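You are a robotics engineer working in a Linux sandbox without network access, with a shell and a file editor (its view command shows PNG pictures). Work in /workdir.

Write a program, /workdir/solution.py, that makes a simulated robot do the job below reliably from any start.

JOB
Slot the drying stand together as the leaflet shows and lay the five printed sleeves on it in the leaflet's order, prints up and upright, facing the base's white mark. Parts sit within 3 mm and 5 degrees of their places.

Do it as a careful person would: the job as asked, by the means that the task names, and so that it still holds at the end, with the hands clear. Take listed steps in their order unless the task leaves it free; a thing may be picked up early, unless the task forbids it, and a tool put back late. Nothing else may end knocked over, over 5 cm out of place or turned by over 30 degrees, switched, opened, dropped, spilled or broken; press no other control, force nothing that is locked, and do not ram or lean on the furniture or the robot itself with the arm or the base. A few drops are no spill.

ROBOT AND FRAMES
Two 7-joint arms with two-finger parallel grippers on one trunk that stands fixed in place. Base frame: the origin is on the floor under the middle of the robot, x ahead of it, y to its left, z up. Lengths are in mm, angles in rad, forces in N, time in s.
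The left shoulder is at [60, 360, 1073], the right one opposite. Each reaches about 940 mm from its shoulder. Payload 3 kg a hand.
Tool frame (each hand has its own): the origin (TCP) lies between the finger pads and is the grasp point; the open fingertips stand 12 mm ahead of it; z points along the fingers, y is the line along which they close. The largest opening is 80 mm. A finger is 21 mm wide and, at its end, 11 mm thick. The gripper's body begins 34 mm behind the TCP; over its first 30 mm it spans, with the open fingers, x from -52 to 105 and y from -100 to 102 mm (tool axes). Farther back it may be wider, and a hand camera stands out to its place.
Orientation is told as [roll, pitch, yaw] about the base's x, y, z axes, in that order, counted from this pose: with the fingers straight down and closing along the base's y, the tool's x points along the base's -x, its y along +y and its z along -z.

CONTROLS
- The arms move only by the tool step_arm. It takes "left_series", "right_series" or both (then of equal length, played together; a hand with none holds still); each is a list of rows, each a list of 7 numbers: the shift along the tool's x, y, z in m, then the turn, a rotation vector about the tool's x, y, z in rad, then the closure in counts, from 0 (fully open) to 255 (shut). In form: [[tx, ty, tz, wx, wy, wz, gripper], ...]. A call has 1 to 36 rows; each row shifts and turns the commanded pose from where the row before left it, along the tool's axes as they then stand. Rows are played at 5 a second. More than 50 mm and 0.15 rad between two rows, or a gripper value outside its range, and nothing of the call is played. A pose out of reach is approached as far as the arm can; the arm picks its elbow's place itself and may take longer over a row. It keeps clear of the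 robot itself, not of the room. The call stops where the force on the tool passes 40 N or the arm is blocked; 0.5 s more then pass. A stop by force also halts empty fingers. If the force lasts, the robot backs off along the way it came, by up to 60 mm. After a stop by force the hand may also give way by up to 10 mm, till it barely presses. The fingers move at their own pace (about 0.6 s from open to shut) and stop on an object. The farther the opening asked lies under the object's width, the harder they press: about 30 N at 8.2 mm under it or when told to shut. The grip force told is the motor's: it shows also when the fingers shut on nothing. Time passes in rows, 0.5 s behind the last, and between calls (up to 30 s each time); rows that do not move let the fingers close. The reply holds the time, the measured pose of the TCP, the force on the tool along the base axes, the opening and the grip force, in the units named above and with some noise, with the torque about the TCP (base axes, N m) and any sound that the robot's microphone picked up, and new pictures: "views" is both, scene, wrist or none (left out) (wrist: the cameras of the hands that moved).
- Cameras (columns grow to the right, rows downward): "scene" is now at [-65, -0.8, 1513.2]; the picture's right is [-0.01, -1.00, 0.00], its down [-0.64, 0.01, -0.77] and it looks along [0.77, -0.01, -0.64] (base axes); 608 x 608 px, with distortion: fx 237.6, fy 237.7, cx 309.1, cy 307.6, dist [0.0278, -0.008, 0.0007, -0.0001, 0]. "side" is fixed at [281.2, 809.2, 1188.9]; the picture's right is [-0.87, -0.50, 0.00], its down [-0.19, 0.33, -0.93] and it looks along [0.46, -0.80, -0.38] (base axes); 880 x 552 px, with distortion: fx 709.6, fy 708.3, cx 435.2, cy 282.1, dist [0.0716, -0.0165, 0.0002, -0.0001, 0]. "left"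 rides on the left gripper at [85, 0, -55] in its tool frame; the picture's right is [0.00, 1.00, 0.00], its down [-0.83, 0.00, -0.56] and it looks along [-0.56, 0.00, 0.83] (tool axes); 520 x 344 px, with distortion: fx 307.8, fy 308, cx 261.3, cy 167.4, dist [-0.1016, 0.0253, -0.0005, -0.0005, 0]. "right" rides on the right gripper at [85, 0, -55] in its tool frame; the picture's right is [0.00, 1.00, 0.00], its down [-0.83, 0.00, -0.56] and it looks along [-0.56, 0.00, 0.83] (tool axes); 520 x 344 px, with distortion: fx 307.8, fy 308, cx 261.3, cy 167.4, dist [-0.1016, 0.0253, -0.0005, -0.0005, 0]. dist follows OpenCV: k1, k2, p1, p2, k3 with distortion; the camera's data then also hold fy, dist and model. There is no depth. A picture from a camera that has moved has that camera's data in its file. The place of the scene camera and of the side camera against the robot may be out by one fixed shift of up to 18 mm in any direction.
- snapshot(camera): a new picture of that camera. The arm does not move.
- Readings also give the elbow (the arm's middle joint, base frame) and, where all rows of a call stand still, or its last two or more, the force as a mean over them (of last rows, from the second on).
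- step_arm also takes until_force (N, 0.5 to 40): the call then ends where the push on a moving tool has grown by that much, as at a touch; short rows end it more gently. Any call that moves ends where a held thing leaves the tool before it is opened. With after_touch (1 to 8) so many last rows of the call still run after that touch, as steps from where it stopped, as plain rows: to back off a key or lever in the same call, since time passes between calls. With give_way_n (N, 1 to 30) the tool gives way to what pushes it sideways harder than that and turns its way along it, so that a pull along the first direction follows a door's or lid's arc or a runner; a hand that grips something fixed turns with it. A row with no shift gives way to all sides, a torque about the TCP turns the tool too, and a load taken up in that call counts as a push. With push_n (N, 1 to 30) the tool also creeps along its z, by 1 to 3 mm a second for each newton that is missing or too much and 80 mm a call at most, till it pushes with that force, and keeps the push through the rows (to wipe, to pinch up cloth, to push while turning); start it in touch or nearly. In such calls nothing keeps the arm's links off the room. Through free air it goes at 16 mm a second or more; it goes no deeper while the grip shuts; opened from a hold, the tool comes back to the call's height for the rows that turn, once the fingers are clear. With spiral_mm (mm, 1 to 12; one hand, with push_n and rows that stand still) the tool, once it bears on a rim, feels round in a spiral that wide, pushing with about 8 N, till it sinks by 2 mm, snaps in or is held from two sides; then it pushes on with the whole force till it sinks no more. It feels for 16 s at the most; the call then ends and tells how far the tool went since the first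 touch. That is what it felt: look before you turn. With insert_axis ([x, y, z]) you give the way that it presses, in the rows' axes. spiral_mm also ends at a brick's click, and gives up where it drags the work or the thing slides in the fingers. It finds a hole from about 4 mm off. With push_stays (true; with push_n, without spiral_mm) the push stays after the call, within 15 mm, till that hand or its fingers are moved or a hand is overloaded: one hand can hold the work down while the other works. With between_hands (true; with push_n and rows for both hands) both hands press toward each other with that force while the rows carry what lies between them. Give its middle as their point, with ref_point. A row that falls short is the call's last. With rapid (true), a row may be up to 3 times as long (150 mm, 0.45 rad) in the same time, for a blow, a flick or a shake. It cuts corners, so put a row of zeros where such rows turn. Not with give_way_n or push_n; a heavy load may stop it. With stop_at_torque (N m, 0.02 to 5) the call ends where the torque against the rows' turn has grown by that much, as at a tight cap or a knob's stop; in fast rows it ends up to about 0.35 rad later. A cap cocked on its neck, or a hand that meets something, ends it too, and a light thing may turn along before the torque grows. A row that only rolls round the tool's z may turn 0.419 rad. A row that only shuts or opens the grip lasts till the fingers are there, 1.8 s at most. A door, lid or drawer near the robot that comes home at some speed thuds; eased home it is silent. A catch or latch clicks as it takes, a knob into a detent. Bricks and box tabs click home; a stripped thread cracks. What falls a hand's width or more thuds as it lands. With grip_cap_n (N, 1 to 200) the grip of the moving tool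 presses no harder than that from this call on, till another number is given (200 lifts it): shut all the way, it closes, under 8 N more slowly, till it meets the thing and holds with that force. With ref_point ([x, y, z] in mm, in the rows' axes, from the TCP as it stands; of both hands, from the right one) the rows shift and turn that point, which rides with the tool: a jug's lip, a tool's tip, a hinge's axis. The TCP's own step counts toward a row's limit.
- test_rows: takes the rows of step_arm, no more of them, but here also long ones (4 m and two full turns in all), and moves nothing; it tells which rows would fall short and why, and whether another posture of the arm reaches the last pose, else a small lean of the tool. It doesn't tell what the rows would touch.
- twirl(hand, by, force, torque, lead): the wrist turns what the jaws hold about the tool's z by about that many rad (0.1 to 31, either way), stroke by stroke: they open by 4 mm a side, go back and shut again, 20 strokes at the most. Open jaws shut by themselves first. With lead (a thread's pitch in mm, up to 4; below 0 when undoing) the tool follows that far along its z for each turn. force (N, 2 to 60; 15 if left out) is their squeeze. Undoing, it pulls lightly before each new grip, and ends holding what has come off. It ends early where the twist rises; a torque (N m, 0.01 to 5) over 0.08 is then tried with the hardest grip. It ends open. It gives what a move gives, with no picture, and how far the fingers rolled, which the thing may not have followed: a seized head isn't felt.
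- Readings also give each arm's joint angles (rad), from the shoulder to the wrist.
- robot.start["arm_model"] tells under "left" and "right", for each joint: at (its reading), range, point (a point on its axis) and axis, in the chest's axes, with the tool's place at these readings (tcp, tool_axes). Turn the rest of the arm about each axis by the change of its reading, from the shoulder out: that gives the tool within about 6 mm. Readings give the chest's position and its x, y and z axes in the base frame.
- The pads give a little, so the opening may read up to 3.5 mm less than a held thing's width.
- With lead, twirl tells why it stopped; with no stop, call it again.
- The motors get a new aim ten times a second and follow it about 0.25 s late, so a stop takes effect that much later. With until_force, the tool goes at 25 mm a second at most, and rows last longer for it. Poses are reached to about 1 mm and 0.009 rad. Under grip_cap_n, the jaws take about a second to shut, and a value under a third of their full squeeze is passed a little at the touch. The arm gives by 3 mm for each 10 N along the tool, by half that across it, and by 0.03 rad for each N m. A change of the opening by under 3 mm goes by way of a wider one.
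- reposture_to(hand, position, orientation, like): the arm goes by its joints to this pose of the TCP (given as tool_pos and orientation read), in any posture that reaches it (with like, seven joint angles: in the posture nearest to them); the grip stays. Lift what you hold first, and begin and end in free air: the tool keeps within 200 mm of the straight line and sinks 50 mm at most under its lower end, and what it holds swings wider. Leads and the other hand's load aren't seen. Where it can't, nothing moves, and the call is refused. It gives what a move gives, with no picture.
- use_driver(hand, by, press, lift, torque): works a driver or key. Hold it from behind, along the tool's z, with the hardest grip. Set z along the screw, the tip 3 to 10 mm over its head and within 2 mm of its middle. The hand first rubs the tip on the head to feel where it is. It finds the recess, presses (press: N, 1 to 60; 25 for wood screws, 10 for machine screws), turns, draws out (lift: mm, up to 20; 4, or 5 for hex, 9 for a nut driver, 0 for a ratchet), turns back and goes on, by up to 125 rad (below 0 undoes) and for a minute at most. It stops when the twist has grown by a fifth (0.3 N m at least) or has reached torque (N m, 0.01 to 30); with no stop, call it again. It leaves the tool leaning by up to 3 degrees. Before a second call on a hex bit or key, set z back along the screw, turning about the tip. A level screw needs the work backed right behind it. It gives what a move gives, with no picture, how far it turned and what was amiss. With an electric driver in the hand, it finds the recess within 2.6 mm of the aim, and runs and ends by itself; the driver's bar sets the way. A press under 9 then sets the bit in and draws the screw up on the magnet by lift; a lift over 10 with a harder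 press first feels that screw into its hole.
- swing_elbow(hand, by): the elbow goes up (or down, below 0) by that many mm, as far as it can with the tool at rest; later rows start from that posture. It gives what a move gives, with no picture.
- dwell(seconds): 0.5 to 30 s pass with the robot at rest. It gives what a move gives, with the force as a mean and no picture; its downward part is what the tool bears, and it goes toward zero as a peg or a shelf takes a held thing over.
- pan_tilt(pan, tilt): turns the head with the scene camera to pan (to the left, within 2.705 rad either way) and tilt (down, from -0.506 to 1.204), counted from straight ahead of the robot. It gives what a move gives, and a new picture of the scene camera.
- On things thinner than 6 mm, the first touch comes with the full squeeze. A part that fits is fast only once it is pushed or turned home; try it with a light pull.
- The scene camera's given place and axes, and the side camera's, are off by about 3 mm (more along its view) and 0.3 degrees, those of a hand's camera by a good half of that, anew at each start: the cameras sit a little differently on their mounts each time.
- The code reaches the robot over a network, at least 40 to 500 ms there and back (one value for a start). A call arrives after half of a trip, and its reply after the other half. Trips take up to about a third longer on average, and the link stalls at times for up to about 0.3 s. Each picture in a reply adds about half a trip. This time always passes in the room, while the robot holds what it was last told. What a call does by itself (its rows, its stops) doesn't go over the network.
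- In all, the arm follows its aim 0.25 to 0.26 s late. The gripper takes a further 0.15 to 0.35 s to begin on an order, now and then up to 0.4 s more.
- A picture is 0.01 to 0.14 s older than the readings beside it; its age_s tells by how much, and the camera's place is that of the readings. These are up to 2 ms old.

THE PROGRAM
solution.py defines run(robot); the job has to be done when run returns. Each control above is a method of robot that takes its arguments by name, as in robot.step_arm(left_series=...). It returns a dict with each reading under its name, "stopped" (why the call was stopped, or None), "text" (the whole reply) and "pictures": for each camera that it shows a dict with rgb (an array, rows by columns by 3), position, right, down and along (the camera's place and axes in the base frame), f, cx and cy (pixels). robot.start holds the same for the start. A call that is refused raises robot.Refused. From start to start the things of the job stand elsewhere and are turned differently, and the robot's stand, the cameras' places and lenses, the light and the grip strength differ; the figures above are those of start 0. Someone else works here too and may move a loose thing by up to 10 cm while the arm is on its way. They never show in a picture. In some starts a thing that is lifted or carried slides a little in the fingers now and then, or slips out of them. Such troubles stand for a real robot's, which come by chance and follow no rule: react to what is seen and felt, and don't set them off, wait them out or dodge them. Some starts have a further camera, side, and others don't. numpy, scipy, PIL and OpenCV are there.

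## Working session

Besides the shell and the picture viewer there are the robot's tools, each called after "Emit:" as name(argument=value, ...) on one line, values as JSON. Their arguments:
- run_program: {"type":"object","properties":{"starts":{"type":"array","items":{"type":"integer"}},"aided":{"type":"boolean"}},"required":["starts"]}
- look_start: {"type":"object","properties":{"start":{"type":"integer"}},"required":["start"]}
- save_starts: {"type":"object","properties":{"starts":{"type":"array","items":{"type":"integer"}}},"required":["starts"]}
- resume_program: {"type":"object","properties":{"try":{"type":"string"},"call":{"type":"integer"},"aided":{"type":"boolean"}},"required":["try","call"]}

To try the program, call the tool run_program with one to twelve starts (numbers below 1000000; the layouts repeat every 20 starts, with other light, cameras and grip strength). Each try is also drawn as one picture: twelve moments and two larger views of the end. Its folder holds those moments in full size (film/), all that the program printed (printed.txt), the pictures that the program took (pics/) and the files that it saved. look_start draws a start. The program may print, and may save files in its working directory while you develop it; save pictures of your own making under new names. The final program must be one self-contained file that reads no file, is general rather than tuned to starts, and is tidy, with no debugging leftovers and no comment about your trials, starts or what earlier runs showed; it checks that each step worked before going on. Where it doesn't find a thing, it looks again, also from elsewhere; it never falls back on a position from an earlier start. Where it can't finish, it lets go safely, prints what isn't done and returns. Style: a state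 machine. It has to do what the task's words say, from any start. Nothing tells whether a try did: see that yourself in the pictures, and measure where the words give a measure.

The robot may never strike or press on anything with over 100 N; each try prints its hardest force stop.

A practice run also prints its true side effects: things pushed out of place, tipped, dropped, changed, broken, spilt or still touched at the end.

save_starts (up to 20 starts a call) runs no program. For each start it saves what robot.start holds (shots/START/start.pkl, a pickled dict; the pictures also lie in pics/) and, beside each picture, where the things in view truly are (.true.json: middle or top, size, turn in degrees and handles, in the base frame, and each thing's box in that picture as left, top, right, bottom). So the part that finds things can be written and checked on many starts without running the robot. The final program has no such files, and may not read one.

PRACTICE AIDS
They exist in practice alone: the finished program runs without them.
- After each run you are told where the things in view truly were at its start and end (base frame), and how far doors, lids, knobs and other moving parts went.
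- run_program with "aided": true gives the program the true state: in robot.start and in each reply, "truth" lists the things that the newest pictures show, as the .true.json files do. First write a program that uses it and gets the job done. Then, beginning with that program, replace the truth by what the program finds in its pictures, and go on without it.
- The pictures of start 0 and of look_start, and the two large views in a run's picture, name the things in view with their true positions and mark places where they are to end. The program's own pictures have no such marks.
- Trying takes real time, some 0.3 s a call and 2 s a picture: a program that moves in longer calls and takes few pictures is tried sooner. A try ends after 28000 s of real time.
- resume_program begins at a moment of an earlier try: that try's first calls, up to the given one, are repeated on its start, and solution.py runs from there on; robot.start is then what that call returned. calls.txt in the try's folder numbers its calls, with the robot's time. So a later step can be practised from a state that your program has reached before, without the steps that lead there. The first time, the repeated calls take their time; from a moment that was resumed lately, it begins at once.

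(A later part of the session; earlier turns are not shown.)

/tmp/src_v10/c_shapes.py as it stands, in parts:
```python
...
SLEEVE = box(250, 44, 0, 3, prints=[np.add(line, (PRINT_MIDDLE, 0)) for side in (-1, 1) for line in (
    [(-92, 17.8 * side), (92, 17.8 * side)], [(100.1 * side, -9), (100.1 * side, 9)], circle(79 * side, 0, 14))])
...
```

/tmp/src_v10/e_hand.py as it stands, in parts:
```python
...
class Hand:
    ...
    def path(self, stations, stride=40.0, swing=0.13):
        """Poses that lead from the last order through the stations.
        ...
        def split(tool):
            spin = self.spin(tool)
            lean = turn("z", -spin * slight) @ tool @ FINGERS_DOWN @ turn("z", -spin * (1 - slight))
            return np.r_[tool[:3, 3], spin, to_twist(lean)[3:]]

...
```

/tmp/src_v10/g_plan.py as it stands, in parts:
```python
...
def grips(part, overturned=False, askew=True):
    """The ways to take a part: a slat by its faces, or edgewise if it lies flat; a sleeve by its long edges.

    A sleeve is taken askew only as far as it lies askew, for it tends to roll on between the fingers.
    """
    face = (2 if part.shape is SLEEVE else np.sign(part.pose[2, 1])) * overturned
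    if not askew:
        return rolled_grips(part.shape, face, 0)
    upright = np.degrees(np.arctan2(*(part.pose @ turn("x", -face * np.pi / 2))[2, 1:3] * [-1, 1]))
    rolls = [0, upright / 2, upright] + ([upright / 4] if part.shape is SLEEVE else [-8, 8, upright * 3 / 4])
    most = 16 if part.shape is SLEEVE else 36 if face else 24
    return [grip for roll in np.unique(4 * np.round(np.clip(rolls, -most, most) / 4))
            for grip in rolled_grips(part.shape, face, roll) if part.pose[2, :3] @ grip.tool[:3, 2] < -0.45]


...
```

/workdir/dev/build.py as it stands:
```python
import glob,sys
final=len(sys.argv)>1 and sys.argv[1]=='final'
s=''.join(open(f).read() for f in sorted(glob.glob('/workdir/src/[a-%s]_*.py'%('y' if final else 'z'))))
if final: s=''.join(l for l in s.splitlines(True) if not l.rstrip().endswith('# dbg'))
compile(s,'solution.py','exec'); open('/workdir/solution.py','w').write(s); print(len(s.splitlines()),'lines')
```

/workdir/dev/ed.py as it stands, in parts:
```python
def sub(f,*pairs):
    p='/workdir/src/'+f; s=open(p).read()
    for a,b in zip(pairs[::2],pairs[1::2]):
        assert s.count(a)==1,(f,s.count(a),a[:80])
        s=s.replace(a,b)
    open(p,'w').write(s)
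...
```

```bash
cd /workdir && grep -v "best_fit\|truth\|NEW" runs/045_start194/log.txt | awk '/PICK guard call=423/,/RECOVER guard call=481/' | grep -v "^     #4[3-4][0-9] \|#46[0-9]\|#47[0-7]" | cut -c1-230; cat src/e_hand.py
```

```text
PICK guard call=423 t=701.9 wall=668
     #424 left n=15 to [356.9 181.6 937.5] err [-1.  -0.6 -0.8] [ 0.2  -0.17 -0.11] F[0.1, -0.1, 0.2] open 62.8 g0.1    
     #425 left n=5 to [355.  171.1 816.6] err [1.6 1.4 0.8] [ 0.09 -0.07 -0.13] F[-0.1, -0.2, -0.3] open 62.8 g0.0    
     #426 left n=1 to [356.6 172.5 817.4] err [0.2 0.  0.3] [0.01 0.11 0.06] F[-0.1, 0.6, -1.1] open 62.8 g0.0    
   refit guard [-1.13 -0.16 0.04|0.07 0.02 0.06] 0.86
     #427 left n=11 to [367.1 177.8 766.3] err [-0.4 -1.1 -1.1] [ 0.03 -0.01 -0.09] F[-1.0, 1.0, 0.1] open 62.8 g0.0 {'until_force': 5}   
     #428 left n=1 to [367.1 177.8 766.3] err [-0.6 -0.3 -0.1] [ 0.03 -0.01  0.37] F[-0.2, -0.6, -0.1] open 62.8 g0.1    
     #429 left n=3 to [368.9 178.7 759.3] err [-0.2 -1.8  0.4] [-0.25 -0.11 -0.05] F[-0.5, -0.6, 0.9] open 62.8 g0.1 {'until_force': 5} stopped in row 3 (left hand): the force on the tool changed by as much as was asked; the comma
   SETBACK pick: the guard has left the fingers
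RECOVER guard call=432 t=728.9 wall=678
CHOOSE guard call=435 t=733.1 wall=681
FIND guard call=435 t=733.1 wall=681
   stand (517.1,-2.1,767.3|-93.2,0.0) 0.83
   sought guard (483.7,152.7,743.0|178.5,52.9) 0.91 1034
   gone []
CHOOSE guard call=449 t=753.3 wall=705
PLAN guard call=449 t=753.3 wall=705
   plan guard left pass grip [115.   0.  28.] [[-0.97, 0.21, 0.11], [-0.24, -0.86, -0.46]] 63 slack [53, 192]
PICK guard call=450 t=753.3 wall=711
     #451 left n=15 to [356.6 179.9 937.5] err [-0.5 -0.4  0.2] [-0.31  0.04 -0.06] F[-0.4, 0.4, -0.1] open 62.9 g0.1    
     #452 left n=5 to [354.4 169.4 817.1] err [-0.3  0.1  1.8] [ 0.29 -0.46  0.29] F[-0.5, -0.7, 0.1] open 62.9 g0.1    
     #453 left n=1 to [354.1 169.5 818.9] err [ 0.2  0.2 -0. ] [-0.11  0.06 -0.03] F[-0.7, 0.0, -0.1] open 62.9 g0.0    
   refit guard [0.64 -0.08 0.18|0.06 -0.03 -0.01] 0.86
     #454 left n=11 to [366.9 177.4 766.7] err [ 0.2 -0.2 -0.7] [-0.28  0.15 -0.14] F[-0.1, 0.2, 0.2] open 62.9 g0.2 {'until_force': 5}   
     #455 left n=1 to [366.9 177.4 766.7] err [ 0.3  0.7 -0.8] [ 0.28  0.17 -0.12] F[-0.5, -0.3, -1.0] open 62.9 g0.0    
     #456 left n=1 to [366.9 177.4 766.7] err [ 0.1 -0.2 -1. ] [ 0.28  0.17 -0.23] F[-0.4, -0.4, 1.2] open 62.9 g0.0    
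     #457 left n=1 to [366.9 177.4 766.7] err [ 0.1 -0.1  0.3] [-0.28  0.15 -0.14] F[-0.5, 0.2, -0.6] open 62.9 g0.2    
     #458 left n=3 to [368.7 178.4 759.7] err [-1.2 -0.3  0.4] [-0.28  0.09  0.03] F[-1.6, 0.9, 1.5] open 62.8 g0.0 {'until_force': 5}   
     #459 left n=3 to [368.5 178.4 759.7] err [-1.1 -0.4  0.6] [-0.31  0.03 -0.1 ] F[-1.4, -0.9, 1.6] open 47.1 g0.5    
   SETBACK pick: the fingers have missed the guard
RECOVER guard call=459 t=779.5 wall=719
CHOOSE guard call=462 t=783.5 wall=722
FIND guard call=462 t=783.5 wall=722
   stand (517.0,-2.1,767.3|-93.3,0.0) 0.81
   sought guard (483.9,153.0,743.1|-1.4,52.8) 0.86 908
   gone []
CHOOSE guard call=477 t=807.4 wall=747
PLAN guard call=477 t=807.4 wall=747
   plan guard left pass grip [-115.    0.   28.] [[-0.97, 0.21, -0.11], [0.24, 0.86, -0.46]] 63 slack [54, 140]
PICK guard call=478 t=807.4 wall=752
     #479 left n=10 to [354.6 169.3 817.3] err [-1.5  0.7 -0.3] [ 0.18 -0.02  0.35] F[0.4, 0.7, -0.1] open 63.1 g0.0    
     #480 left n=1 to [353.1 170.  817. ] err [-0.3 -0.2  0.2] [-0.05  0.12  0.04] F[0.2, -0.6, -0.5] open 63.1 g0.1    
   refit guard [0.48 -0.11 -0.06|-0.07 0.02 0.01] 0.85
     #481 left n=11 to [368.1 177.  766.9] err [-1.9 -1.7  8.5] [-0.25 -0.01 -0.16] F[0.2, 0.9, 0.4] open 63.1 g0.0 {'until_force': 5} stopped in row 11 (left hand): the force on the tool changed by as much as was asked; the comma
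   SETBACK pick: the fingers have met something beside the guard
RECOVER guard call=481 t=824.7 wall=756
# ---------------------------------------------------------------------------- arms

FINGERS_DOWN = turn("y", np.pi)
CAMERA = shift(85, 0, -55) @ turn("y", -0.598) @ turn("z", np.pi / 2)
UPPER_ARM, FOREARM, WRIST_OFFSET, HAND_LENGTH = 326.6, 392.7, 88.0, 207.0
STRETCH = 708.0
HAND_BALLS = np.array([(0, -32, -12, 28), (0, 32, -12, 28), (0, -68, -69, 48), (0, 0, -69, 48), (0, 68, -69, 48),
                       (88, 0, -65, 32), (60, 0, -100, 32), (-40, 0, -57, 28),
                       (0, 0, -135, 55), (0, 0, -200, 58), (0, 0, -265, 55)], float)


class Setback(Exception):
    """A step has not worked."""


def raised(place, by):
    return shift(z=by) @ place


def vantage(target, azimuth, elevation, distance):
    """The tool pose whose camera looks at a point from that way and that far."""
    camera = shift(*target) @ turn("z", azimuth) @ turn("y", np.pi / 2 + elevation) @ turn("z", np.pi / 2)
    return camera @ shift(z=-distance) @ inverse(CAMERA)


def ball_gap(first, second):
    spans = np.linalg.norm(first[:, None, :3] - second[None, :, :3], axis=2)
    return (spans - first[:, None, 3] - second[None, :, 3]).min()


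class Linkage:
    """An arm's joints."""

    def __init__(self, model, chest):
        self.joints = list(zip(model["at"], np.array(model["point"]) + chest, np.array(model["axis"])))
        self.tool = pose(np.transpose(model["tool_axes"]), np.add(model["tcp"], chest))
        self.limits = np.transpose(model["range"])

    def chain(self, angles):
        """The tool's pose at these joint angles, and each joint's axis and place."""
        link, axes, points = np.eye(4), [], []
        for angle, (at, point, axis) in zip(angles, self.joints):
            axes.append(link[:3, :3] @ axis)
            points.append(apply(link, point))
            link = link @ shift(*point) @ from_twist(np.r_[0, 0, 0, (angle - at) * axis]) @ shift(*-point)
        return link @ self.tool, np.array(axes), np.array(points)

    def follow(self, angles, goal, free=np.ones(7), rounds=3):
        """The angles at a nearby pose, and the elbow's place.  The arm turns its free joints as little as it can."""
        for _ in range(rounds):
            tool, axes, points = self.chain(angles)
            rates = np.vstack([np.cross(axes, tool[:3, 3] - points).T, axes.T]) * free
            step = np.linalg.pinv(rates) @ np.r_[goal[:3, 3] - tool[:3, 3], to_twist(goal @ inverse(tool))[3:]]
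            angles = angles + step / max(np.abs(step).max() / 0.4, 1)
        return angles, points[3]

    def margin(self, angles, goal):
        """How far the joints are from their limits; below zero also if they do not bring the tool to the goal."""
        arrives = np.dot(apart(self.chain(angles)[0], goal), [1, 100]) < 2
        return np.min([angles - self.limits[0], self.limits[1] - angles]) if arrives else -1.0


class Hand:
    """One arm with its gripper and camera.  Both hands share one dict of the newest readings."""

    def __init__(self, robot, name, readings):
        self.robot, self.name, self.readings = robot, name, readings
        self.linkage = Linkage(readings["arm_model"][name], readings["chest position"])
        self.side = 1 if name == "left" else -1
        self.shoulder = np.array(readings["chest position"]) + [60, 360 * self.side, 0]
        self.mount, self.aim, self.width = Mount(), self.tool, self.opening
        self.home = shift(320, 380 * self.side, 1080) @ FINGERS_DOWN
        self.load = self.hold = None
        self.span, self.stuck = 0.0, False

    @property
    def tool(self):
        lean = Rotation.from_euler("xyz", self.readings[self.name + "_orientation"]).as_matrix()
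        return pose(lean, self.readings[self.name + "_tool_pos"]) @ FINGERS_DOWN

    @property
    def opening(self):
        return self.readings[self.name + "_opening"]

    @property
    def angles(self):
        return np.array(self.readings[self.name + "_joint angles"])

    @property
    def holding(self):
        return self.load is not None and self.width + 2.5 < self.opening < self.span + 3.5

    def bearing(self, point):
        return np.arctan2(point[1] - self.shoulder[1], point[0] - self.shoulder[0])

    def wrist(self, tool):
        flange = apply(tool, [0, 0, -HAND_LENGTH])
        back = self.shoulder - flange
        return flange + WRIST_OFFSET * unit(back - (back @ tool[:3, 2]) * tool[:3, 2])

    def spin(self, tool):
        """The tool's heading, counted the way that the last joint can turn."""
        angle = 2 * np.arctan2(*Rotation.from_matrix((tool @ FINGERS_DOWN)[:3, :3]).as_quat()[2:])
        middle = self.bearing(self.wrist(tool)) - self.side * np.pi / 4
        return middle + wrap(angle - middle)

    def slack(self, tool):
        """How far within its reach the arm is at a pose, in mm."""
        wrist = self.wrist(tool)
        span = np.linalg.norm(wrist - self.shoulder)
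        spin = self.spin(tool) - self.bearing(wrist) + self.side * np.pi / 4
        return min(STRETCH - span, span - 222, wrist[0] - 150, 200 * (2.7 - abs(spin)))

    def elbow(self, wrist):
        """The highest place of the elbow."""
        span = min(np.linalg.norm(wrist - self.shoulder), UPPER_ARM + FOREARM - 1)
        way = unit(wrist - self.shoulder)
        along = (span ** 2 + UPPER_ARM ** 2 - FOREARM ** 2) / (2 * span)
        return self.shoulder + along * way + np.sqrt(max(UPPER_ARM ** 2 - along ** 2, 0)) * unit(UP - way[2] * way)

    def posture(self, tool, twist=0.0):
        """The joint angles and the elbow's place at a pose, for a twist of the upper arm; with none it is highest."""
        bearing, spin = self.side * self.bearing(self.wrist(tool)), self.side * self.spin(tool)
        guess = np.array([-bearing - twist, 0.3, twist, 2.0, 0.0, 1.3, spin - bearing])
        return self.linkage.follow(guess, tool, np.array([1, 1, 0, 1, 1, 1, 1]), rounds=10)

    def reaches(self, tool):
        """Whether the arm can take a pose with its elbow up."""
        return self.slack(tool) > 0 and self.linkage.margin(self.posture(tool)[0], tool) > 0.08

    def balls(self, tool, elbow=None):
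        """Balls that wrap the hand and the forearm at a pose."""
        wrist = self.wrist(tool)
        forearm = np.c_[np.linspace(wrist, self.elbow(wrist) if elbow is None else elbow, 5), np.full(5, 72)]
        return np.vstack([np.c_[apply(tool, HAND_BALLS[:, :3]), HAND_BALLS[:, 3]], forearm])

    def path(self, stations, stride=40.0, swing=0.13):
        """Poses that lead from the last order through the stations.

        A slight lean turns along with the hand, which keeps a part level; a steep one would wring the wrist that way.
        """
        def split(tool):
            spin = self.spin(tool)
            lean = turn("z", -spin * slight) @ tool @ FINGERS_DOWN @ turn("z", -spin * (1 - slight))
            return np.r_[tool[:3, 3], spin, to_twist(lean)[3:]]

        def join(point):
            spin, lean = point[3], from_twist(np.r_[0, 0, 0, point[4:]])
            return shift(*point[:3]) @ turn("z", spin * slight) @ lean @ turn("z", spin * (1 - slight)) @ FINGERS_DOWN

        poses = [self.aim]
        for goal in stations:
            slight = max(poses[-1][2, 2], goal[2, 2]) < -0.45
            first, last = split(poses[-1]), split(goal)
            change = last - first
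            count = max(np.linalg.norm(change[:3]) / stride, (abs(change[3]) + np.linalg.norm(change[4:])) / swing, 1)
            poses += map(join, np.linspace(first, last, int(np.ceil(count)) + 1)[1:])
        return poses

    def rows(self, poses):
        closure = int(np.clip(round((80 - self.width) * 255 / 80), 0, 255))
        steps = [to_twist(inverse(a) @ b) / [1000, 1000, 1000, 1, 1, 1] for a, b in zip(poses, poses[1:])]
        return [[*map(float, step), closure] for step in steps]

    def can_follow(self, stations):
        rows = self.rows(self.path(stations, 300.0, 0.8))
        return "every row is in reach" in self.robot.test_rows(**{self.name + "_series": rows[:36]})["text"]

    def play(self, poses, views="none", **options):
        """Runs through the poses and tells why the arm stopped short, if it did."""
        rows = self.rows(poses)
        for first in range(0, len(rows), 36):
            reply = self.robot.step_arm(**{self.name + "_series": rows[first:first + 36]}, views=views, **options)
            self.readings.update(reply)
            if reply["stopped"]:
                break
        debug.played(self, poses, options, reply)  # dbg
        # The arm's own idea of its aim drifts over long moves; after short ones the readings count for less.
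        trust = 1.0 if reply["stopped"] or "push_n" in options else min(apart(poses[0], poses[-1])[0] / 60, 1.0)
        self.aim = poses[-1]
        self.trust_readings(trust)
        if self.load is not None:
            self.load.pose = self.tool @ self.hold
        return reply["stopped"]

    def trust_readings(self, share):
        self.aim = self.aim @ from_twist(share * to_twist(inverse(self.aim) @ self.tool))

    def move(self, *stations, stride=40.0):
        stopped = self.play(self.path(stations, stride))
        if not stopped and 12 < apart(self.tool, stations[-1])[0] < 70:
            # An arm that is nearly stretched falls behind its rows.
            stopped = self.play(self.path(stations[-1:], 8))
        if self.load is not None and not self.holding:
            raise Setback(f"the {self.load.name} has left the fingers")
        if stopped:
            raise Setback(f"the {self.name} arm has been stopped: {stopped}")
        if apart(self.tool, stations[-1])[0] > 12:
            self.stuck = True
            raise Setback(f"the {self.name} arm has got stuck")

    def elbow_room(self, tool, angles, elbow):
        """How much farther the elbow may stray: outward, where the room is unknown, or aside from its highest place."""
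        wrist = self.wrist(tool)
        if abs(angles[2]) > 1.5 or self.linkage.margin(angles, tool) < 0.05:
            return -1000.0
        outward = max(395, self.side * wrist[1]) - self.side * elbow[1]
        return min(outward, 130 - np.linalg.norm(elbow - self.elbow(wrist)))

    def better_posture(self, tool, angles, elbow):
        """Joint angles that are worth changing to at a pose, or None."""
        room = self.elbow_room(tool, angles, elbow)
        if room >= 0:
            return None
        postures = [self.posture(tool, twist) for twist in (0, -0.15, 0.15, -0.3, 0.3)]
        best = max(postures, key=lambda posture: min(self.elbow_room(tool, *posture), 40))
        return best[0] if self.elbow_room(tool, *best) > room + 25 else None

    def fly(self, stations):
        """A long move through free air.  The elbow drifts as the hand turns, and is put back before it strays."""
        poses, angles, leg = self.path(stations, 40.0, 0.12), self.angles, []
        for last, tool in zip(poses, poses[1:]):
            angles, elbow = self.linkage.follow(angles, tool)
            leg.append(tool)
            vertical = abs(unit(tool[:3, 3] - last[:3, 3])[2]) >= 0.95
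            strays = not vertical and self.better_posture(tool, angles, elbow) is not None
            if strays or len(leg) == 15 or tool is poses[-1]:
                self.move(*leg, stride=45)
                if strays:
                    self.right_elbow()
                angles, leg = self.angles, []

    def reposture(self, goal, angles):
        """Goes to a pose by the joints."""
        orientation = Rotation.from_matrix((goal @ FINGERS_DOWN)[:3, :3]).as_euler("xyz")
        with contextlib.suppress(self.robot.Refused):
            self.readings.update(self.robot.reposture_to(hand=self.name, position=goal[:3, 3].tolist(),
                                                         orientation=orientation.tolist(), like=angles.tolist()))
        debug.say("  swing", self.readings[self.name + "_elbow"], self.angles, (angles - self.angles).round(2), self.readings["t"])  # dbg
        self.trust_readings(1.0)

    def right_elbow(self):
        """Takes a better posture where the hand is, if there is one."""
        if self.elbow(self.wrist(self.tool))[2] - self.readings[self.name + "_elbow"][2] > 50:
            with contextlib.suppress(self.robot.Refused):
                self.readings.update(self.robot.swing_elbow(hand=self.name, by=300))
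            debug.say("  swung", self.readings[self.name + "_elbow"], self.angles)  # dbg
        self.trust_readings(1.0)
        angles = self.better_posture(self.tool, *self.linkage.follow(self.angles, self.tool))
        if angles is not None:
            self.reposture(self.tool, angles)

    def get_free(self):
        """Takes a stuck arm up at a slant and, if a joint is at its limit, by its joints to an upright hand."""
        debug.say("  UNWIND", self.angles)  # dbg
        way = unit(([600, 200 * self.side, 0] - self.aim[:3, 3]) * [1, 1, 0])
        self.feel(shift(*90 * way + 100 * UP) @ self.aim, 8, stride=5)
        self.stuck = False
        if self.linkage.margin(self.angles, self.linkage.chain(self.angles)[0]) < 0.05:
            goal = shift(*(self.home + self.tool)[:3, 3] / 2) @ FINGERS_DOWN
            self.reposture(goal, self.posture(goal)[0])

    def settle(self, goal, within):
        """Goes to a pose and corrects what the readings show to be left over."""
        for _ in range(5):
            self.move(goal, stride=15)
            distance, angle = apart(self.tool, goal)
            if distance < within and angle < within / 130:
                break
            self.trust_readings(0.6)

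    def feel(self, goal, force, stride=3.0):
        """Creeps toward a pose till it is there or meets something; tells whether it met something."""
        return bool(self.play(self.path([goal], stride, 0.03), until_force=force))

    def jaws(self, width):
        self.width = width
        self.play([self.aim] * 4)

    def close_in(self, body, grip):
        """Brings the open fingers down on both sides of a body; tells whether they get there."""
        tool = body.pose @ grip.tool
        if self.feel(tool @ shift(z=-grip.overlap - 4), 5, stride=5):
            return False
        self.settle(tool @ shift(z=-grip.overlap - 4), within=1.0)
        if self.feel(tool, 5) and apply(inverse(self.tool), tool[:3, 3])[2] > grip.overlap - 2:
            return False
        aside = apply(inverse(self.tool), tool[:3, 3])[1]
        if abs(aside) > 1.2:
            self.trust_readings(1.0)
            self.move(self.aim @ shift(y=aside))
        return True

    def grasp(self, body, grip):
        """Shuts the fingers on a body, which centres it between them."""
        self.jaws(max(grip.span - (5.0 if body.shape is SLEEVE else 9.0), 0))
        x, _, z = apply(inverse(self.tool) @ body.pose, grip.held[:3, 3])
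        self.load, self.hold, self.span = body, shift(x, 0, z) @ inverse(grip.held), grip.span
        body.pose = self.tool @ self.hold

    def release(self, width):
        self.load = None
        self.jaws(width)

    def let_go(self):
        """Opens the fingers a little and draws them back from whatever they are at."""
        self.release(min(max(self.width, self.opening + 6), 80))
        if apart(self.tool, self.home)[0] > 20:
            self.play(self.path([self.aim @ shift(z=-35)], 10))

    def look(self, other):
        self.play([self.aim] * 2, views="wrist")
        blockers = gripper(self.tool, self.opening)[:2] + gripper(other.tool, other.opening)
        return View(self.readings["pictures"][self.name], self.mount, blockers)
```

```bash
cd /workdir && ls runs/045_start194/ | tail -30; ls runs/045_start194/pics | tail -60 | head -40; sed -n 1,120p src/c_shapes.py
```

```text
d0426_pick.jpg
d0449_seek.jpg
d0449_seek.pkl
d0453_pick.jpg
d0477_seek.jpg
d0477_seek.pkl
d0480_pick.jpg
d0498_seek.jpg
d0498_seek.pkl
d0520_seek.jpg
d0520_seek.pkl
d0542_seek.jpg
d0542_seek.pkl
d0546_pick.jpg
d0569_seek.jpg
d0569_seek.pkl
d0573_pick.jpg
d0594_seek.jpg
d0594_seek.pkl
d0597_pick.jpg
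d0615_seek.jpg
d0615_seek.pkl
d0644_seek.jpg
d0644_seek.pkl
film
film.png
log.txt
pics
printed.txt
solution.py
543_left.json
543_left.png
546_left.json
546_left.png
549_left.json
549_left.png
562_left.json
562_left.png
565_left.json
565_left.png
569_left.json
569_left.png
572_left.json
572_left.png
585_left.json
585_left.png
589_left.json
589_left.png
592_left.json
592_left.png
595_left.json
595_left.png
599_left.json
599_left.png
612_left.json
612_left.png
616_left.json
616_left.png
620_left.json
620_left.png
623_left.json
623_left.png
627_left.json
627_left.png
639_left.json
639_left.png
642_left.json
642_left.png
645_left.json
645_left.png
# ---------------------------------------------------------------------------- solid models

class Shape:
    """A counter-clockwise outline in the x-z plane, drawn out along y, with lines printed on top."""

    CELL, BORDER = 0.5, 40.0

    def __init__(self, outline, width, prints=(), spacing=3.0):
        outline = np.array(outline, float)
        self.low = np.array([outline[:, 0].min(), -width / 2, outline[:, 1].min()])
        self.high = np.array([outline[:, 0].max(), width / 2, outline[:, 1].max()])
        self.middle, self.radius = (self.low + self.high) / 2, np.linalg.norm(self.high - self.low) / 2
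        self._sample_edges(outline, width, prints, spacing)
        self._map_distances(outline)

    def _sample_edges(self, outline, width, prints, spacing):
        """Points on all edges, each with its two faces' normals and the spans of those faces."""
        corners = np.insert(outline, 1, 0.0, axis=1)
        runs = np.roll(corners, -1, axis=0) - corners
        normals = unit(np.cross(runs, [0.0, 1.0, 0.0])) * -1
        across = np.array([0.0, 1.0, 0.0])
        depth = min(20.0, self.high[2] - self.low[2])
        edges = []
        for i, (corner, run, normal) in enumerate(zip(corners, runs, normals)):
            for side in (-across, across):
                edges.append((corner + side * width / 2, run, normal, side, -side * width, -normal * depth))
            edges.append((corner - across * width / 2, across * width, normal, normals[i - 1], run, -runs[i - 1]))
        for line in prints:
            line = np.insert(np.array(line, float), 2, self.high[2], axis=1)
            for start, run in zip(line[:-1], np.diff(line, axis=0)):
                span = 20 * unit(np.cross(run, UP))
                edges.append((start, run, UP, UP, span, -span))
        rows = []
        for index, (start, run, *faces) in enumerate(edges):
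            count = int(np.linalg.norm(run) / spacing + 0.3)
            rows += [np.r_[index, start + run * (k + 0.5) / count, unit(run), np.ravel(faces)] for k in range(count)]
        rows = np.array(rows)
        self.edge = rows[:, 0].astype(int)
        self.points, self.tangents = rows[:, 1:4], rows[:, 4:7]
        self.normals, self.spans = rows[:, 7:13].reshape(-1, 2, 3), rows[:, 13:19].reshape(-1, 2, 3)

    def section(self, x, breadth):
        """The bottom and the top of the outline over a stretch along it."""
        first, last = np.round((x + np.array([-breadth, breadth]) / 2 - self.origin[0]) / self.CELL).astype(int)
        return self.origin[1] + self.CELL * np.flatnonzero(self.distances[:, first:last].min(axis=1) <= 0)[[0, -1]]

    def _map_distances(self, outline):
        self.origin = self.low[::2] - self.BORDER
        size = ((self.high[::2] + self.BORDER - self.origin) / self.CELL).astype(int) + 1
        inside = np.zeros(size[::-1], np.uint8)
        cv2.fillPoly(inside, [np.round((outline - self.origin) / self.CELL).astype(np.int32)], 1)
        outer, inner = (cv2.distanceTransform(mask, cv2.DIST_L2, 5) for mask in (1 - inside, inside))
        self.distances = (outer - np.maximum(inner - 1, 0)) * self.CELL

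    def distance(self, points):
        """Signed distance of points in the shape's frame from its surface."""
        cell = np.round((points[..., ::2] - self.origin) / self.CELL).astype(int)
        rows, columns = self.distances.shape
        mapped = np.clip(cell, 0, (columns - 1, rows - 1))
        flat = self.distances[mapped[..., 1], mapped[..., 0]] + self.CELL * np.abs(cell - mapped).max(axis=-1)
        side = np.abs(points[..., 1]) - self.high[1]
        return np.where((flat > 0) & (side > 0), np.hypot(flat, side), np.maximum(flat, side))

    def hides(self, eye, points, margin):
        """Which lines of sight from the eye to the points pass the shape nearer than the margin."""
        runs = eye - points
        runs = np.where(np.abs(runs) < 1e-6, 1e-6, runs)
        first, second = (self.low - margin - points) / runs, (self.high + margin - points) / runs
        enter = np.maximum(np.minimum(first, second).max(axis=1), 0.0)
        leave = np.minimum(np.maximum(first, second).min(axis=1), 1.0)
        hidden = enter < leave
        if hidden.any():
            along = enter[hidden, None] + (leave - enter)[hidden, None] * np.linspace(0.02, 0.98, 20)
            probes = points[hidden, None] + along[..., None] * runs[hidden, None]
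            hidden[hidden] = self.distance(probes).min(axis=1) < margin
        return hidden


def box(length, width, bottom, top, **options):
    half = length / 2
    return Shape([(-half, bottom), (half, bottom), (half, top), (-half, top)], width, **options)


def rectangle(x, y, length, width):
    corners = ((-1, -1), (1, -1), (1, 1), (-1, 1), (-1, -1))
    return [(x + i * length / 2, y + j * width / 2) for i, j in corners]


def circle(x, y, radius):
    return [(x + radius * np.cos(a), y + radius * np.sin(a)) for a in np.linspace(0, 2 * np.pi, 25)]


def notches(places, level, depth):
    """Outline points of chamfered notches, cut upward (depth > 0) or downward from an edge."""
    way = np.sign(depth)
    profile = ((-7.1, 0), (-5.1, 2 * way), (-5.1, depth), (5.1, depth), (5.1, 2 * way), (7.1, 0))
    return [(x + way * along, level + up) for x in places for along, up in profile]


SLAT_THICKNESS = 9.0
SLOTS = (100.0, 0.0, -100.0)
TAB_DEPTH = 11.5
VALLEYS = 84.7 - 50.0 * np.arange(5)
VALLEY_HEIGHT = 33.5
SLOPE = np.radians(30)
BASE_HEIGHT = 27.0
MARK = (0.0, -125.0, 90.0, 14.0)

BASE = box(296, 270, -BASE_HEIGHT, 0, prints=[rectangle(0, y, 121.0, 10.0) for y in SLOTS] + [rectangle(*MARK)])
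BEARER = Shape([(-148, TAB_DEPTH), (-60, TAB_DEPTH), (-60, 1.5), (-58.5, 0), (58.5, 0), (60, 1.5), (60, TAB_DEPTH),
                (148, TAB_DEPTH), (148, 47.5), *notches((133, 70, -70, -133), 47.5, -16), (-148, 47.5)], SLAT_THICKNESS)
RAIL = Shape([(-135, 0), *notches(SLOTS[::-1], 0, 12), (135, 0), (135, 55.5), (122.8, 55.5),
              *[point for x in VALLEYS[:-1] for point in ((x, VALLEY_HEIGHT), (x - 12.5, VALLEY_HEIGHT + 21.65))],
              (VALLEYS[-1], VALLEY_HEIGHT), (-121.8, 44.7), (-135, 44.7)], SLAT_THICKNESS)
GUARD = Shape([(-135, 0), *notches(SLOTS[::-1], 0, 12), (135, 0), (135, 48), (127, 56), (-127, 56), (-135, 48)],
              SLAT_THICKNESS)
PRINT_MIDDLE = 8.0
SLEEVE = box(250, 44, 0, 3, prints=[np.add(line, (PRINT_MIDDLE, 0)) for side in (-1, 1) for line in (
    [(-92, 17.8 * side), (92, 17.8 * side)], [(100.1 * side, -9), (100.1 * side, 9)], circle(79 * side, 0, 14))])
OVERTURN = shift(z=SLEEVE.high[2]) @ turn("x", np.pi)
```

View /workdir/runs/045_start194/d0453_pick.jpg

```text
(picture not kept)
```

View /workdir/runs/045_start194/d0449_seek.jpg

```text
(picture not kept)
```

```bash
cd /workdir && python3 - <<'E'
import re,glob,ast,numpy as np
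for f in sorted(glob.glob('runs/04[2-5]_*/log.txt')):
    L=[l.strip() for l in open(f) if re.match(r'\s*(plan |SETBACK|CARRY|PICK|SHOVE|sought)',l)]
    last=''
    for i,l in enumerate(L):
        if l.startswith('sought'): last=l
        m=re.match(r'plan (bearer|rail|guard) (\w+) (pass)? ?grip \[(.*?)\] (\[\[.*?\]\]) (\d+)',l)
        if m and i+1<len(L) and L[i+1].startswith('PICK'):
            z=np.array(ast.literal_eval(m[5])[1])
            roll=np.degrees(np.arctan2(abs(z[2]),abs(z[1]))) if m[3] else np.degrees(np.arctan2(abs(z[1]),abs(z[2])))
            if (m[3] and roll>14) or (not m[3] and roll>14 and int(m[6])<40):
                print(f[5:17],m[1],'edge' if m[3] else 'face',round(roll),last.split('|')[1][:14] if '|' in last else '', '->',L[i+2][:60])
E
cat /tmp/twhy.py | head -40; cat /tmp/tclr.py
```

```text
042_start164 guard face 20 -178.9,42.8) 0 -> SETBACK pick: the fingers have missed the guard
042_start164 guard face 20 1.1,43.0) 0.9  -> SETBACK pick: the fingers have missed the guard
042_start164 guard face 20 -178.9,43.6) 0 -> SETBACK pick: the fingers have missed the guard
043_start184 rail face 20 1.1,43.7) 0.88 -> CARRY rail call=260 t=457.9 wall=352
044_start188 bearer edge 20 -179.8,52.7) 0 -> CARRY bearer call=174 t=338.9 wall=326
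045_start193 guard edge 24 -2.1,43.4) 0.8 -> SETBACK pick: the guard has left the fingers
045_start194 guard edge 28 -3.2,54.9) 0.8 -> SETBACK pick: the guard has left the fingers
045_start194 guard edge 28 -2.2,53.9) 0.9 -> SETBACK pick: the guard has left the fingers
045_start194 guard edge 28 178.5,52.9) 0. -> SETBACK pick: the fingers have missed the guard
045_start194 guard edge 28 -1.4,52.8) 0.8 -> SETBACK pick: the fingers have met something beside the guar
045_start194 guard edge 24 -3.2,55.6) 0.9 -> SETBACK pick: the guard has left the fingers
045_start194 guard edge 28 177.9,54.1) 0. -> SETBACK pick: the fingers have missed the guard
045_start194 guard edge 28 178.0,54.1) 0. -> SETBACK pick: the fingers have met something beside the guar
045_start197 bearer edge 20 178.3,52.6) 0. -> CARRY bearer call=289 t=584.8 wall=532
import sys,time,collections
sys.path.insert(0,'dev')
from dv import *
for f in sys.argv[1:]:
    b,views,part,D=restore(f)
    debug.f=open('/tmp/dbg.txt','w')
    part=b.pick_out(views,part,D['spot'])
    print(f,debug.ps(part.pose),[(p.name,debug.ps(p.pose)) for p in b.loose if p is not part and p.shape is not SLEEVE][:2])
    h=b.hands[0]
    for ov in (False,True):
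        C=collections.Counter(); G=grips(part,overturned=ov)
        for g in G:
            if abs(g.tool[0,3])<70 or (part.pose@g.tool)[0,3]<part.middle[0]: continue
            t=part.pose@g.tool; sol=gripper(t,g.width)
            lowest=[s.points[:,2].min()-b.table for s in sol]; oth=b.besides(part)
            why=('slack' if h.slack(t)<=0 else 'leeway' if leeway(h,t)<=0 else 'lowf' if min(lowest[:2])<=-2 else 'lowp' if min(lowest[2:])<=22 else 'fgap' if gap(sol[:2],oth)<=1.2 else 'pgap' if gap(sol[2:],oth)<=1.2 else 'self' if gap(sol[2:],[part])<=2 else 'reach' if not h.reaches(t) else 'roomy' if not b.roomy(h,t,t[:3,3]) else 'hold' if not takes_hold(b,h,part,g) else 'ok')
            C[(abs(round(g.tool[0,3])),round(np.degrees(np.arcsin(t[1,2]))/6)*6,why)]+=1
        print(ov,len(G),sorted(C.items()))
import sys,time
sys.path.insert(0,'dev')
from dv import *
for f in sys.argv[1:]:
    b,views,part,D=restore(f)
    debug.f=open('/tmp/dbg.txt','w')
    part=b.pick_out(views,part,D['spot'])
    pl=[p for p in slat_places()+sleeve_places(['blue','red','purple','green','orange']) if p.name==part.name and not any(p.takes(b.base,q) for q in b.fixed)]
    t=time.time()
    r=next(routes(b,part,pl,0),None)
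    print(f,part.name,debug.ps(part.pose),len(pl),'route',r and (r.hand.name,r.place is None,r.grip.tool[:3,3].round(),(part.pose@r.grip.tool)[:3,2].round(2)),round(time.time()-t,1))
    s=None if r else plan_clearing(b,part,pl,8)
    print('  ',s and (s.hand.name,s.part.name,s.way.round(1),debug.ps(s.tool),s.on_top),round(time.time()-t,1))
```

```bash
cd /workdir && python3 - <<'E'
import sys; sys.path.insert(0,'dev')
from ed import *
sub('g_plan.py','most = 16 if part.shape is SLEEVE else 36 if face else 24','most = 16 if part.shape is SLEEVE else 20 if face else 24')
E
python3 dev/build.py; ls runs/045_start193/*seek.pkl runs/045_start194/*seek.pkl | tr '\n' ' '; grep -n "sought guard" runs/045_start193/log.txt; timeout 550 python3 /tmp/tclr.py runs/045_start194/d0449_seek.pkl runs/045_start194/d0569_seek.pkl;  timeout 200 python3 /tmp/twhy.py runs/045_start194/d0449_seek.pkl
```

```text
2242 lines
runs/045_start193/d0094_seek.pkl runs/045_start193/d0205_seek.pkl runs/045_start193/d0258_seek.pkl runs/045_start193/d0313_seek.pkl runs/045_start193/d0334_seek.pkl runs/045_start193/d0356_seek.pkl runs/045_start193/d0385_seek.pkl runs/045_start193/d0407_seek.pkl runs/045_start193/d0429_seek.pkl runs/045_start193/d0486_seek.pkl runs/045_start194/d0093_seek.pkl runs/045_start194/d0122_seek.pkl runs/045_start194/d0177_seek.pkl runs/045_start194/d0231_seek.pkl runs/045_start194/d0289_seek.pkl runs/045_start194/d0370_seek.pkl runs/045_start194/d0391_seek.pkl runs/045_start194/d0422_seek.pkl runs/045_start194/d0449_seek.pkl runs/045_start194/d0477_seek.pkl runs/045_start194/d0498_seek.pkl runs/045_start194/d0520_seek.pkl runs/045_start194/d0542_seek.pkl runs/045_start194/d0569_seek.pkl runs/045_start194/d0594_seek.pkl runs/045_start194/d0615_seek.pkl runs/045_start194/d0644_seek.pkl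 543:   sought guard (582.2,375.2,756.9|-2.0,43.1) 0.95 562
575:   sought guard (582.2,375.0,756.9|-2.1,43.5) 0.93 916
608:   sought guard (620.2,373.4,756.6|-2.1,43.4) 0.89 961
652:   sought guard (620.2,374.7,753.5|-2.0,21.0) 0.94 1004
684:   sought guard (621.1,374.8,753.5|-2.1,20.8) 0.95 1127
717:   sought guard (621.7,377.0,748.1|177.9,9.5) 0.8 965
820:   sought guard (574.7,413.2,763.2|8.3,89.9) 0.86 849
runs/045_start194/d0449_seek.pkl guard (483.7,152.7,743.0|178.5,52.9) 2 route None 1.0
   ('left', 'guard', array([ 1.7, 63. , -0. ]), '(345.2,136.7,773.3|133.5,180.0)', False) 10.5
runs/045_start194/d0569_seek.pkl guard (454.7,153.1,743.2|177.9,54.1) 2 route None 0.7
   ('right', 'guard', array([ 2.3, 63. , -0. ]), '(316.0,138.5,773.3|-92.1,180.0)', False) 8.5
runs/045_start194/d0449_seek.pkl (483.7,152.7,743.0|178.5,52.9) [('guard', '(512.0,417.8,748.1|0.0,0.3)')]
False 3520 [((75, -60, 'lowp'), 40), ((75, -54, 'lowp'), 48), ((75, -48, 'lowp'), 32), ((75, -42, 'leeway'), 1), ((75, -42, 'lowp'), 87), ((75, -36, 'lowp'), 24), ((75, -30, 'lowp'), 48), ((75, -24, 'lowp'), 40)]
True 672 [((80, 18, 'lowf'), 14), ((80, 24, 'lowf'), 4), ((80, 30, 'lowf'), 24), ((80, 36, 'lowf'), 42), ((80, 42, 'lowf'), 24), ((80, 48, 'lowf'), 4), ((115, 18, 'lowf'), 14), ((115, 24, 'lowf'), 4), ((115, 30, 'lowf'), 24), ((115, 36, 'lowf'), 42), ((115, 42, 'lowf'), 24), ((115, 48, 'lowf'), 4)]
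```

```bash
cd /workdir && python3 dev/build.py final && awk 'length>120' solution.py; grep -n "debug\|dbg\|truth\|open(" solution.py; python3 dev/unused.py; python3 -c "import solution" && cp solution.py /tmp/final_046.py && cp -r src /tmp/src_v11; sed -n 1,80p solution.py; grep -n "#" solution.py | grep -v "# ----" | cut -c1-170
```

```text
2068 lines
def survey 1767
def choose 1786
def carry 1936
def check 1987
def review 2012
def recover 2028
attrs []
"""Builds the drying stand and lays the printed sleeves on it.

Every part has a small solid model.  Its pose comes from fitting the model's edges to the
pictures of the two hand cameras, which are first calibrated on the stand's base.  A state
machine picks, carries, seats and checks one part after the other, in the leaflet's order.
Lengths are in mm, angles in rad, poses are 4 x 4 matrices in the robot's base frame.
"""
import contextlib
import functools
import itertools
from collections import namedtuple
from enum import Enum

import cv2
import numpy as np
from scipy.fft import fft2, ifft2
from scipy.spatial.transform import Rotation

# ---------------------------------------------------------------------------- poses

UP = np.array([0.0, 0.0, 1.0])


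def pose(rotation=np.eye(3), position=(0, 0, 0)):
    matrix = np.eye(4)
    matrix[:3, :3] = rotation
    matrix[:3, 3] = position
    return matrix


def shift(x=0.0, y=0.0, z=0.0):
    return pose(position=(x, y, z))


def turn(axis, angle):
    return pose(Rotation.from_euler(axis, angle).as_matrix())


HALF_TURN = turn("z", np.pi)


def inverse(matrix):
    return pose(matrix[:3, :3].T, -matrix[:3, :3].T @ matrix[:3, 3])


def apply(matrix, points):
    return np.asarray(points, float) @ matrix[:3, :3].T + matrix[:3, 3]


def from_twist(twist):
    return pose(Rotation.from_rotvec(twist[3:]).as_matrix(), twist[:3])


def to_twist(matrix):
    return np.r_[matrix[:3, 3], Rotation.from_matrix(matrix[:3, :3]).as_rotvec()]


def apart(first, second):
    """Distance and angle between two poses."""
    twist = to_twist(inverse(first) @ second)
    return np.linalg.norm(twist[:3]), np.linalg.norm(twist[3:])


def heading(matrix):
    return np.arctan2(matrix[1, 0], matrix[0, 0])


def unit(vectors):
    return vectors / np.maximum(np.linalg.norm(vectors, axis=-1, keepdims=True), 1e-9)


def wrap(angle):
    return (angle + np.pi) % (2 * np.pi) - np.pi


# ---------------------------------------------------------------------------- solid models

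class Shape:
    """A counter-clockwise outline in the x-z plane, drawn out along y, with lines printed on top."""

764:        # The arm's own idea of its aim drifts over long moves; after short ones the readings count for less.
778:            # An arm that is nearly stretched falls behind its rows.
908:# How far a body may be off along and about its own axes when it is fitted.
913:# Ways to look over the bench: the head's pan and tilt.
915:# Ways for a hand to look at a point: azimuth from the arm's own bearing, elevation in degrees, distance.
1022:        self.lost = []        # parts whose poses are not known any more, each with a spot where it may be
1023:        self.bumps = []       # where the fingertips have met something unknown
1024:        self.shoves = []      # from where and which way parts have been shoved
1026:        self.setbacks = 0     # since the last part went into its place; they vary the next attempt
1053:    # Getting about.
1091:    # Looking.
1164:        # The head saw everything off by as much as it saw the base, unless that has been moved meanwhile.
1212:        # A sleeve that was taken by its blank back may be either way round.
1219:    # Parts that wait in their rack or on their board.
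1267:    # Parts that have fallen or been moved, and may lie any way up.
1343:# A grip: the tool's pose in the part's frame before and after the fingers shut, the part's width between them,
1344:# their opening on the way in, and how far they reach over the part.
1346:# A plan: the goal is where the part is let go, in the base's frame.  With no place, it is held out for the other hand.
1348:# A shove: shut fingers at the tool pose move the part by a way, pressing on top of it or pushing from behind.
1432:            # A sleeve is best taken with a ring of its print under the hand's camera.
1552:            # A sleeve's back does not tell which way round its print is.
1606:        # The fingertips keep above the rack's teeth if the part stands out over them.
1619:    # A slat that leans away from the way is righted by its top edge.
1674:        # The part is tried out at its new place, with what lies in its way moved along.
1726:        self.origin = None    # the tool pose at which the part in hand can be put back
1727:        self.astray = None    # the part that has just got away and is still to be sought
1728:        self.drawn = 0.0      # how far the stand has been drawn toward the robot
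1729:        self.to_draw = 0.0    # how far it is to be drawn next
1923:            # A slat that is caught leaning comes upright between the fingers only as it is lifted.
2035:                    # A fall is noticed a little late, so the part lies rather back along its way.
```

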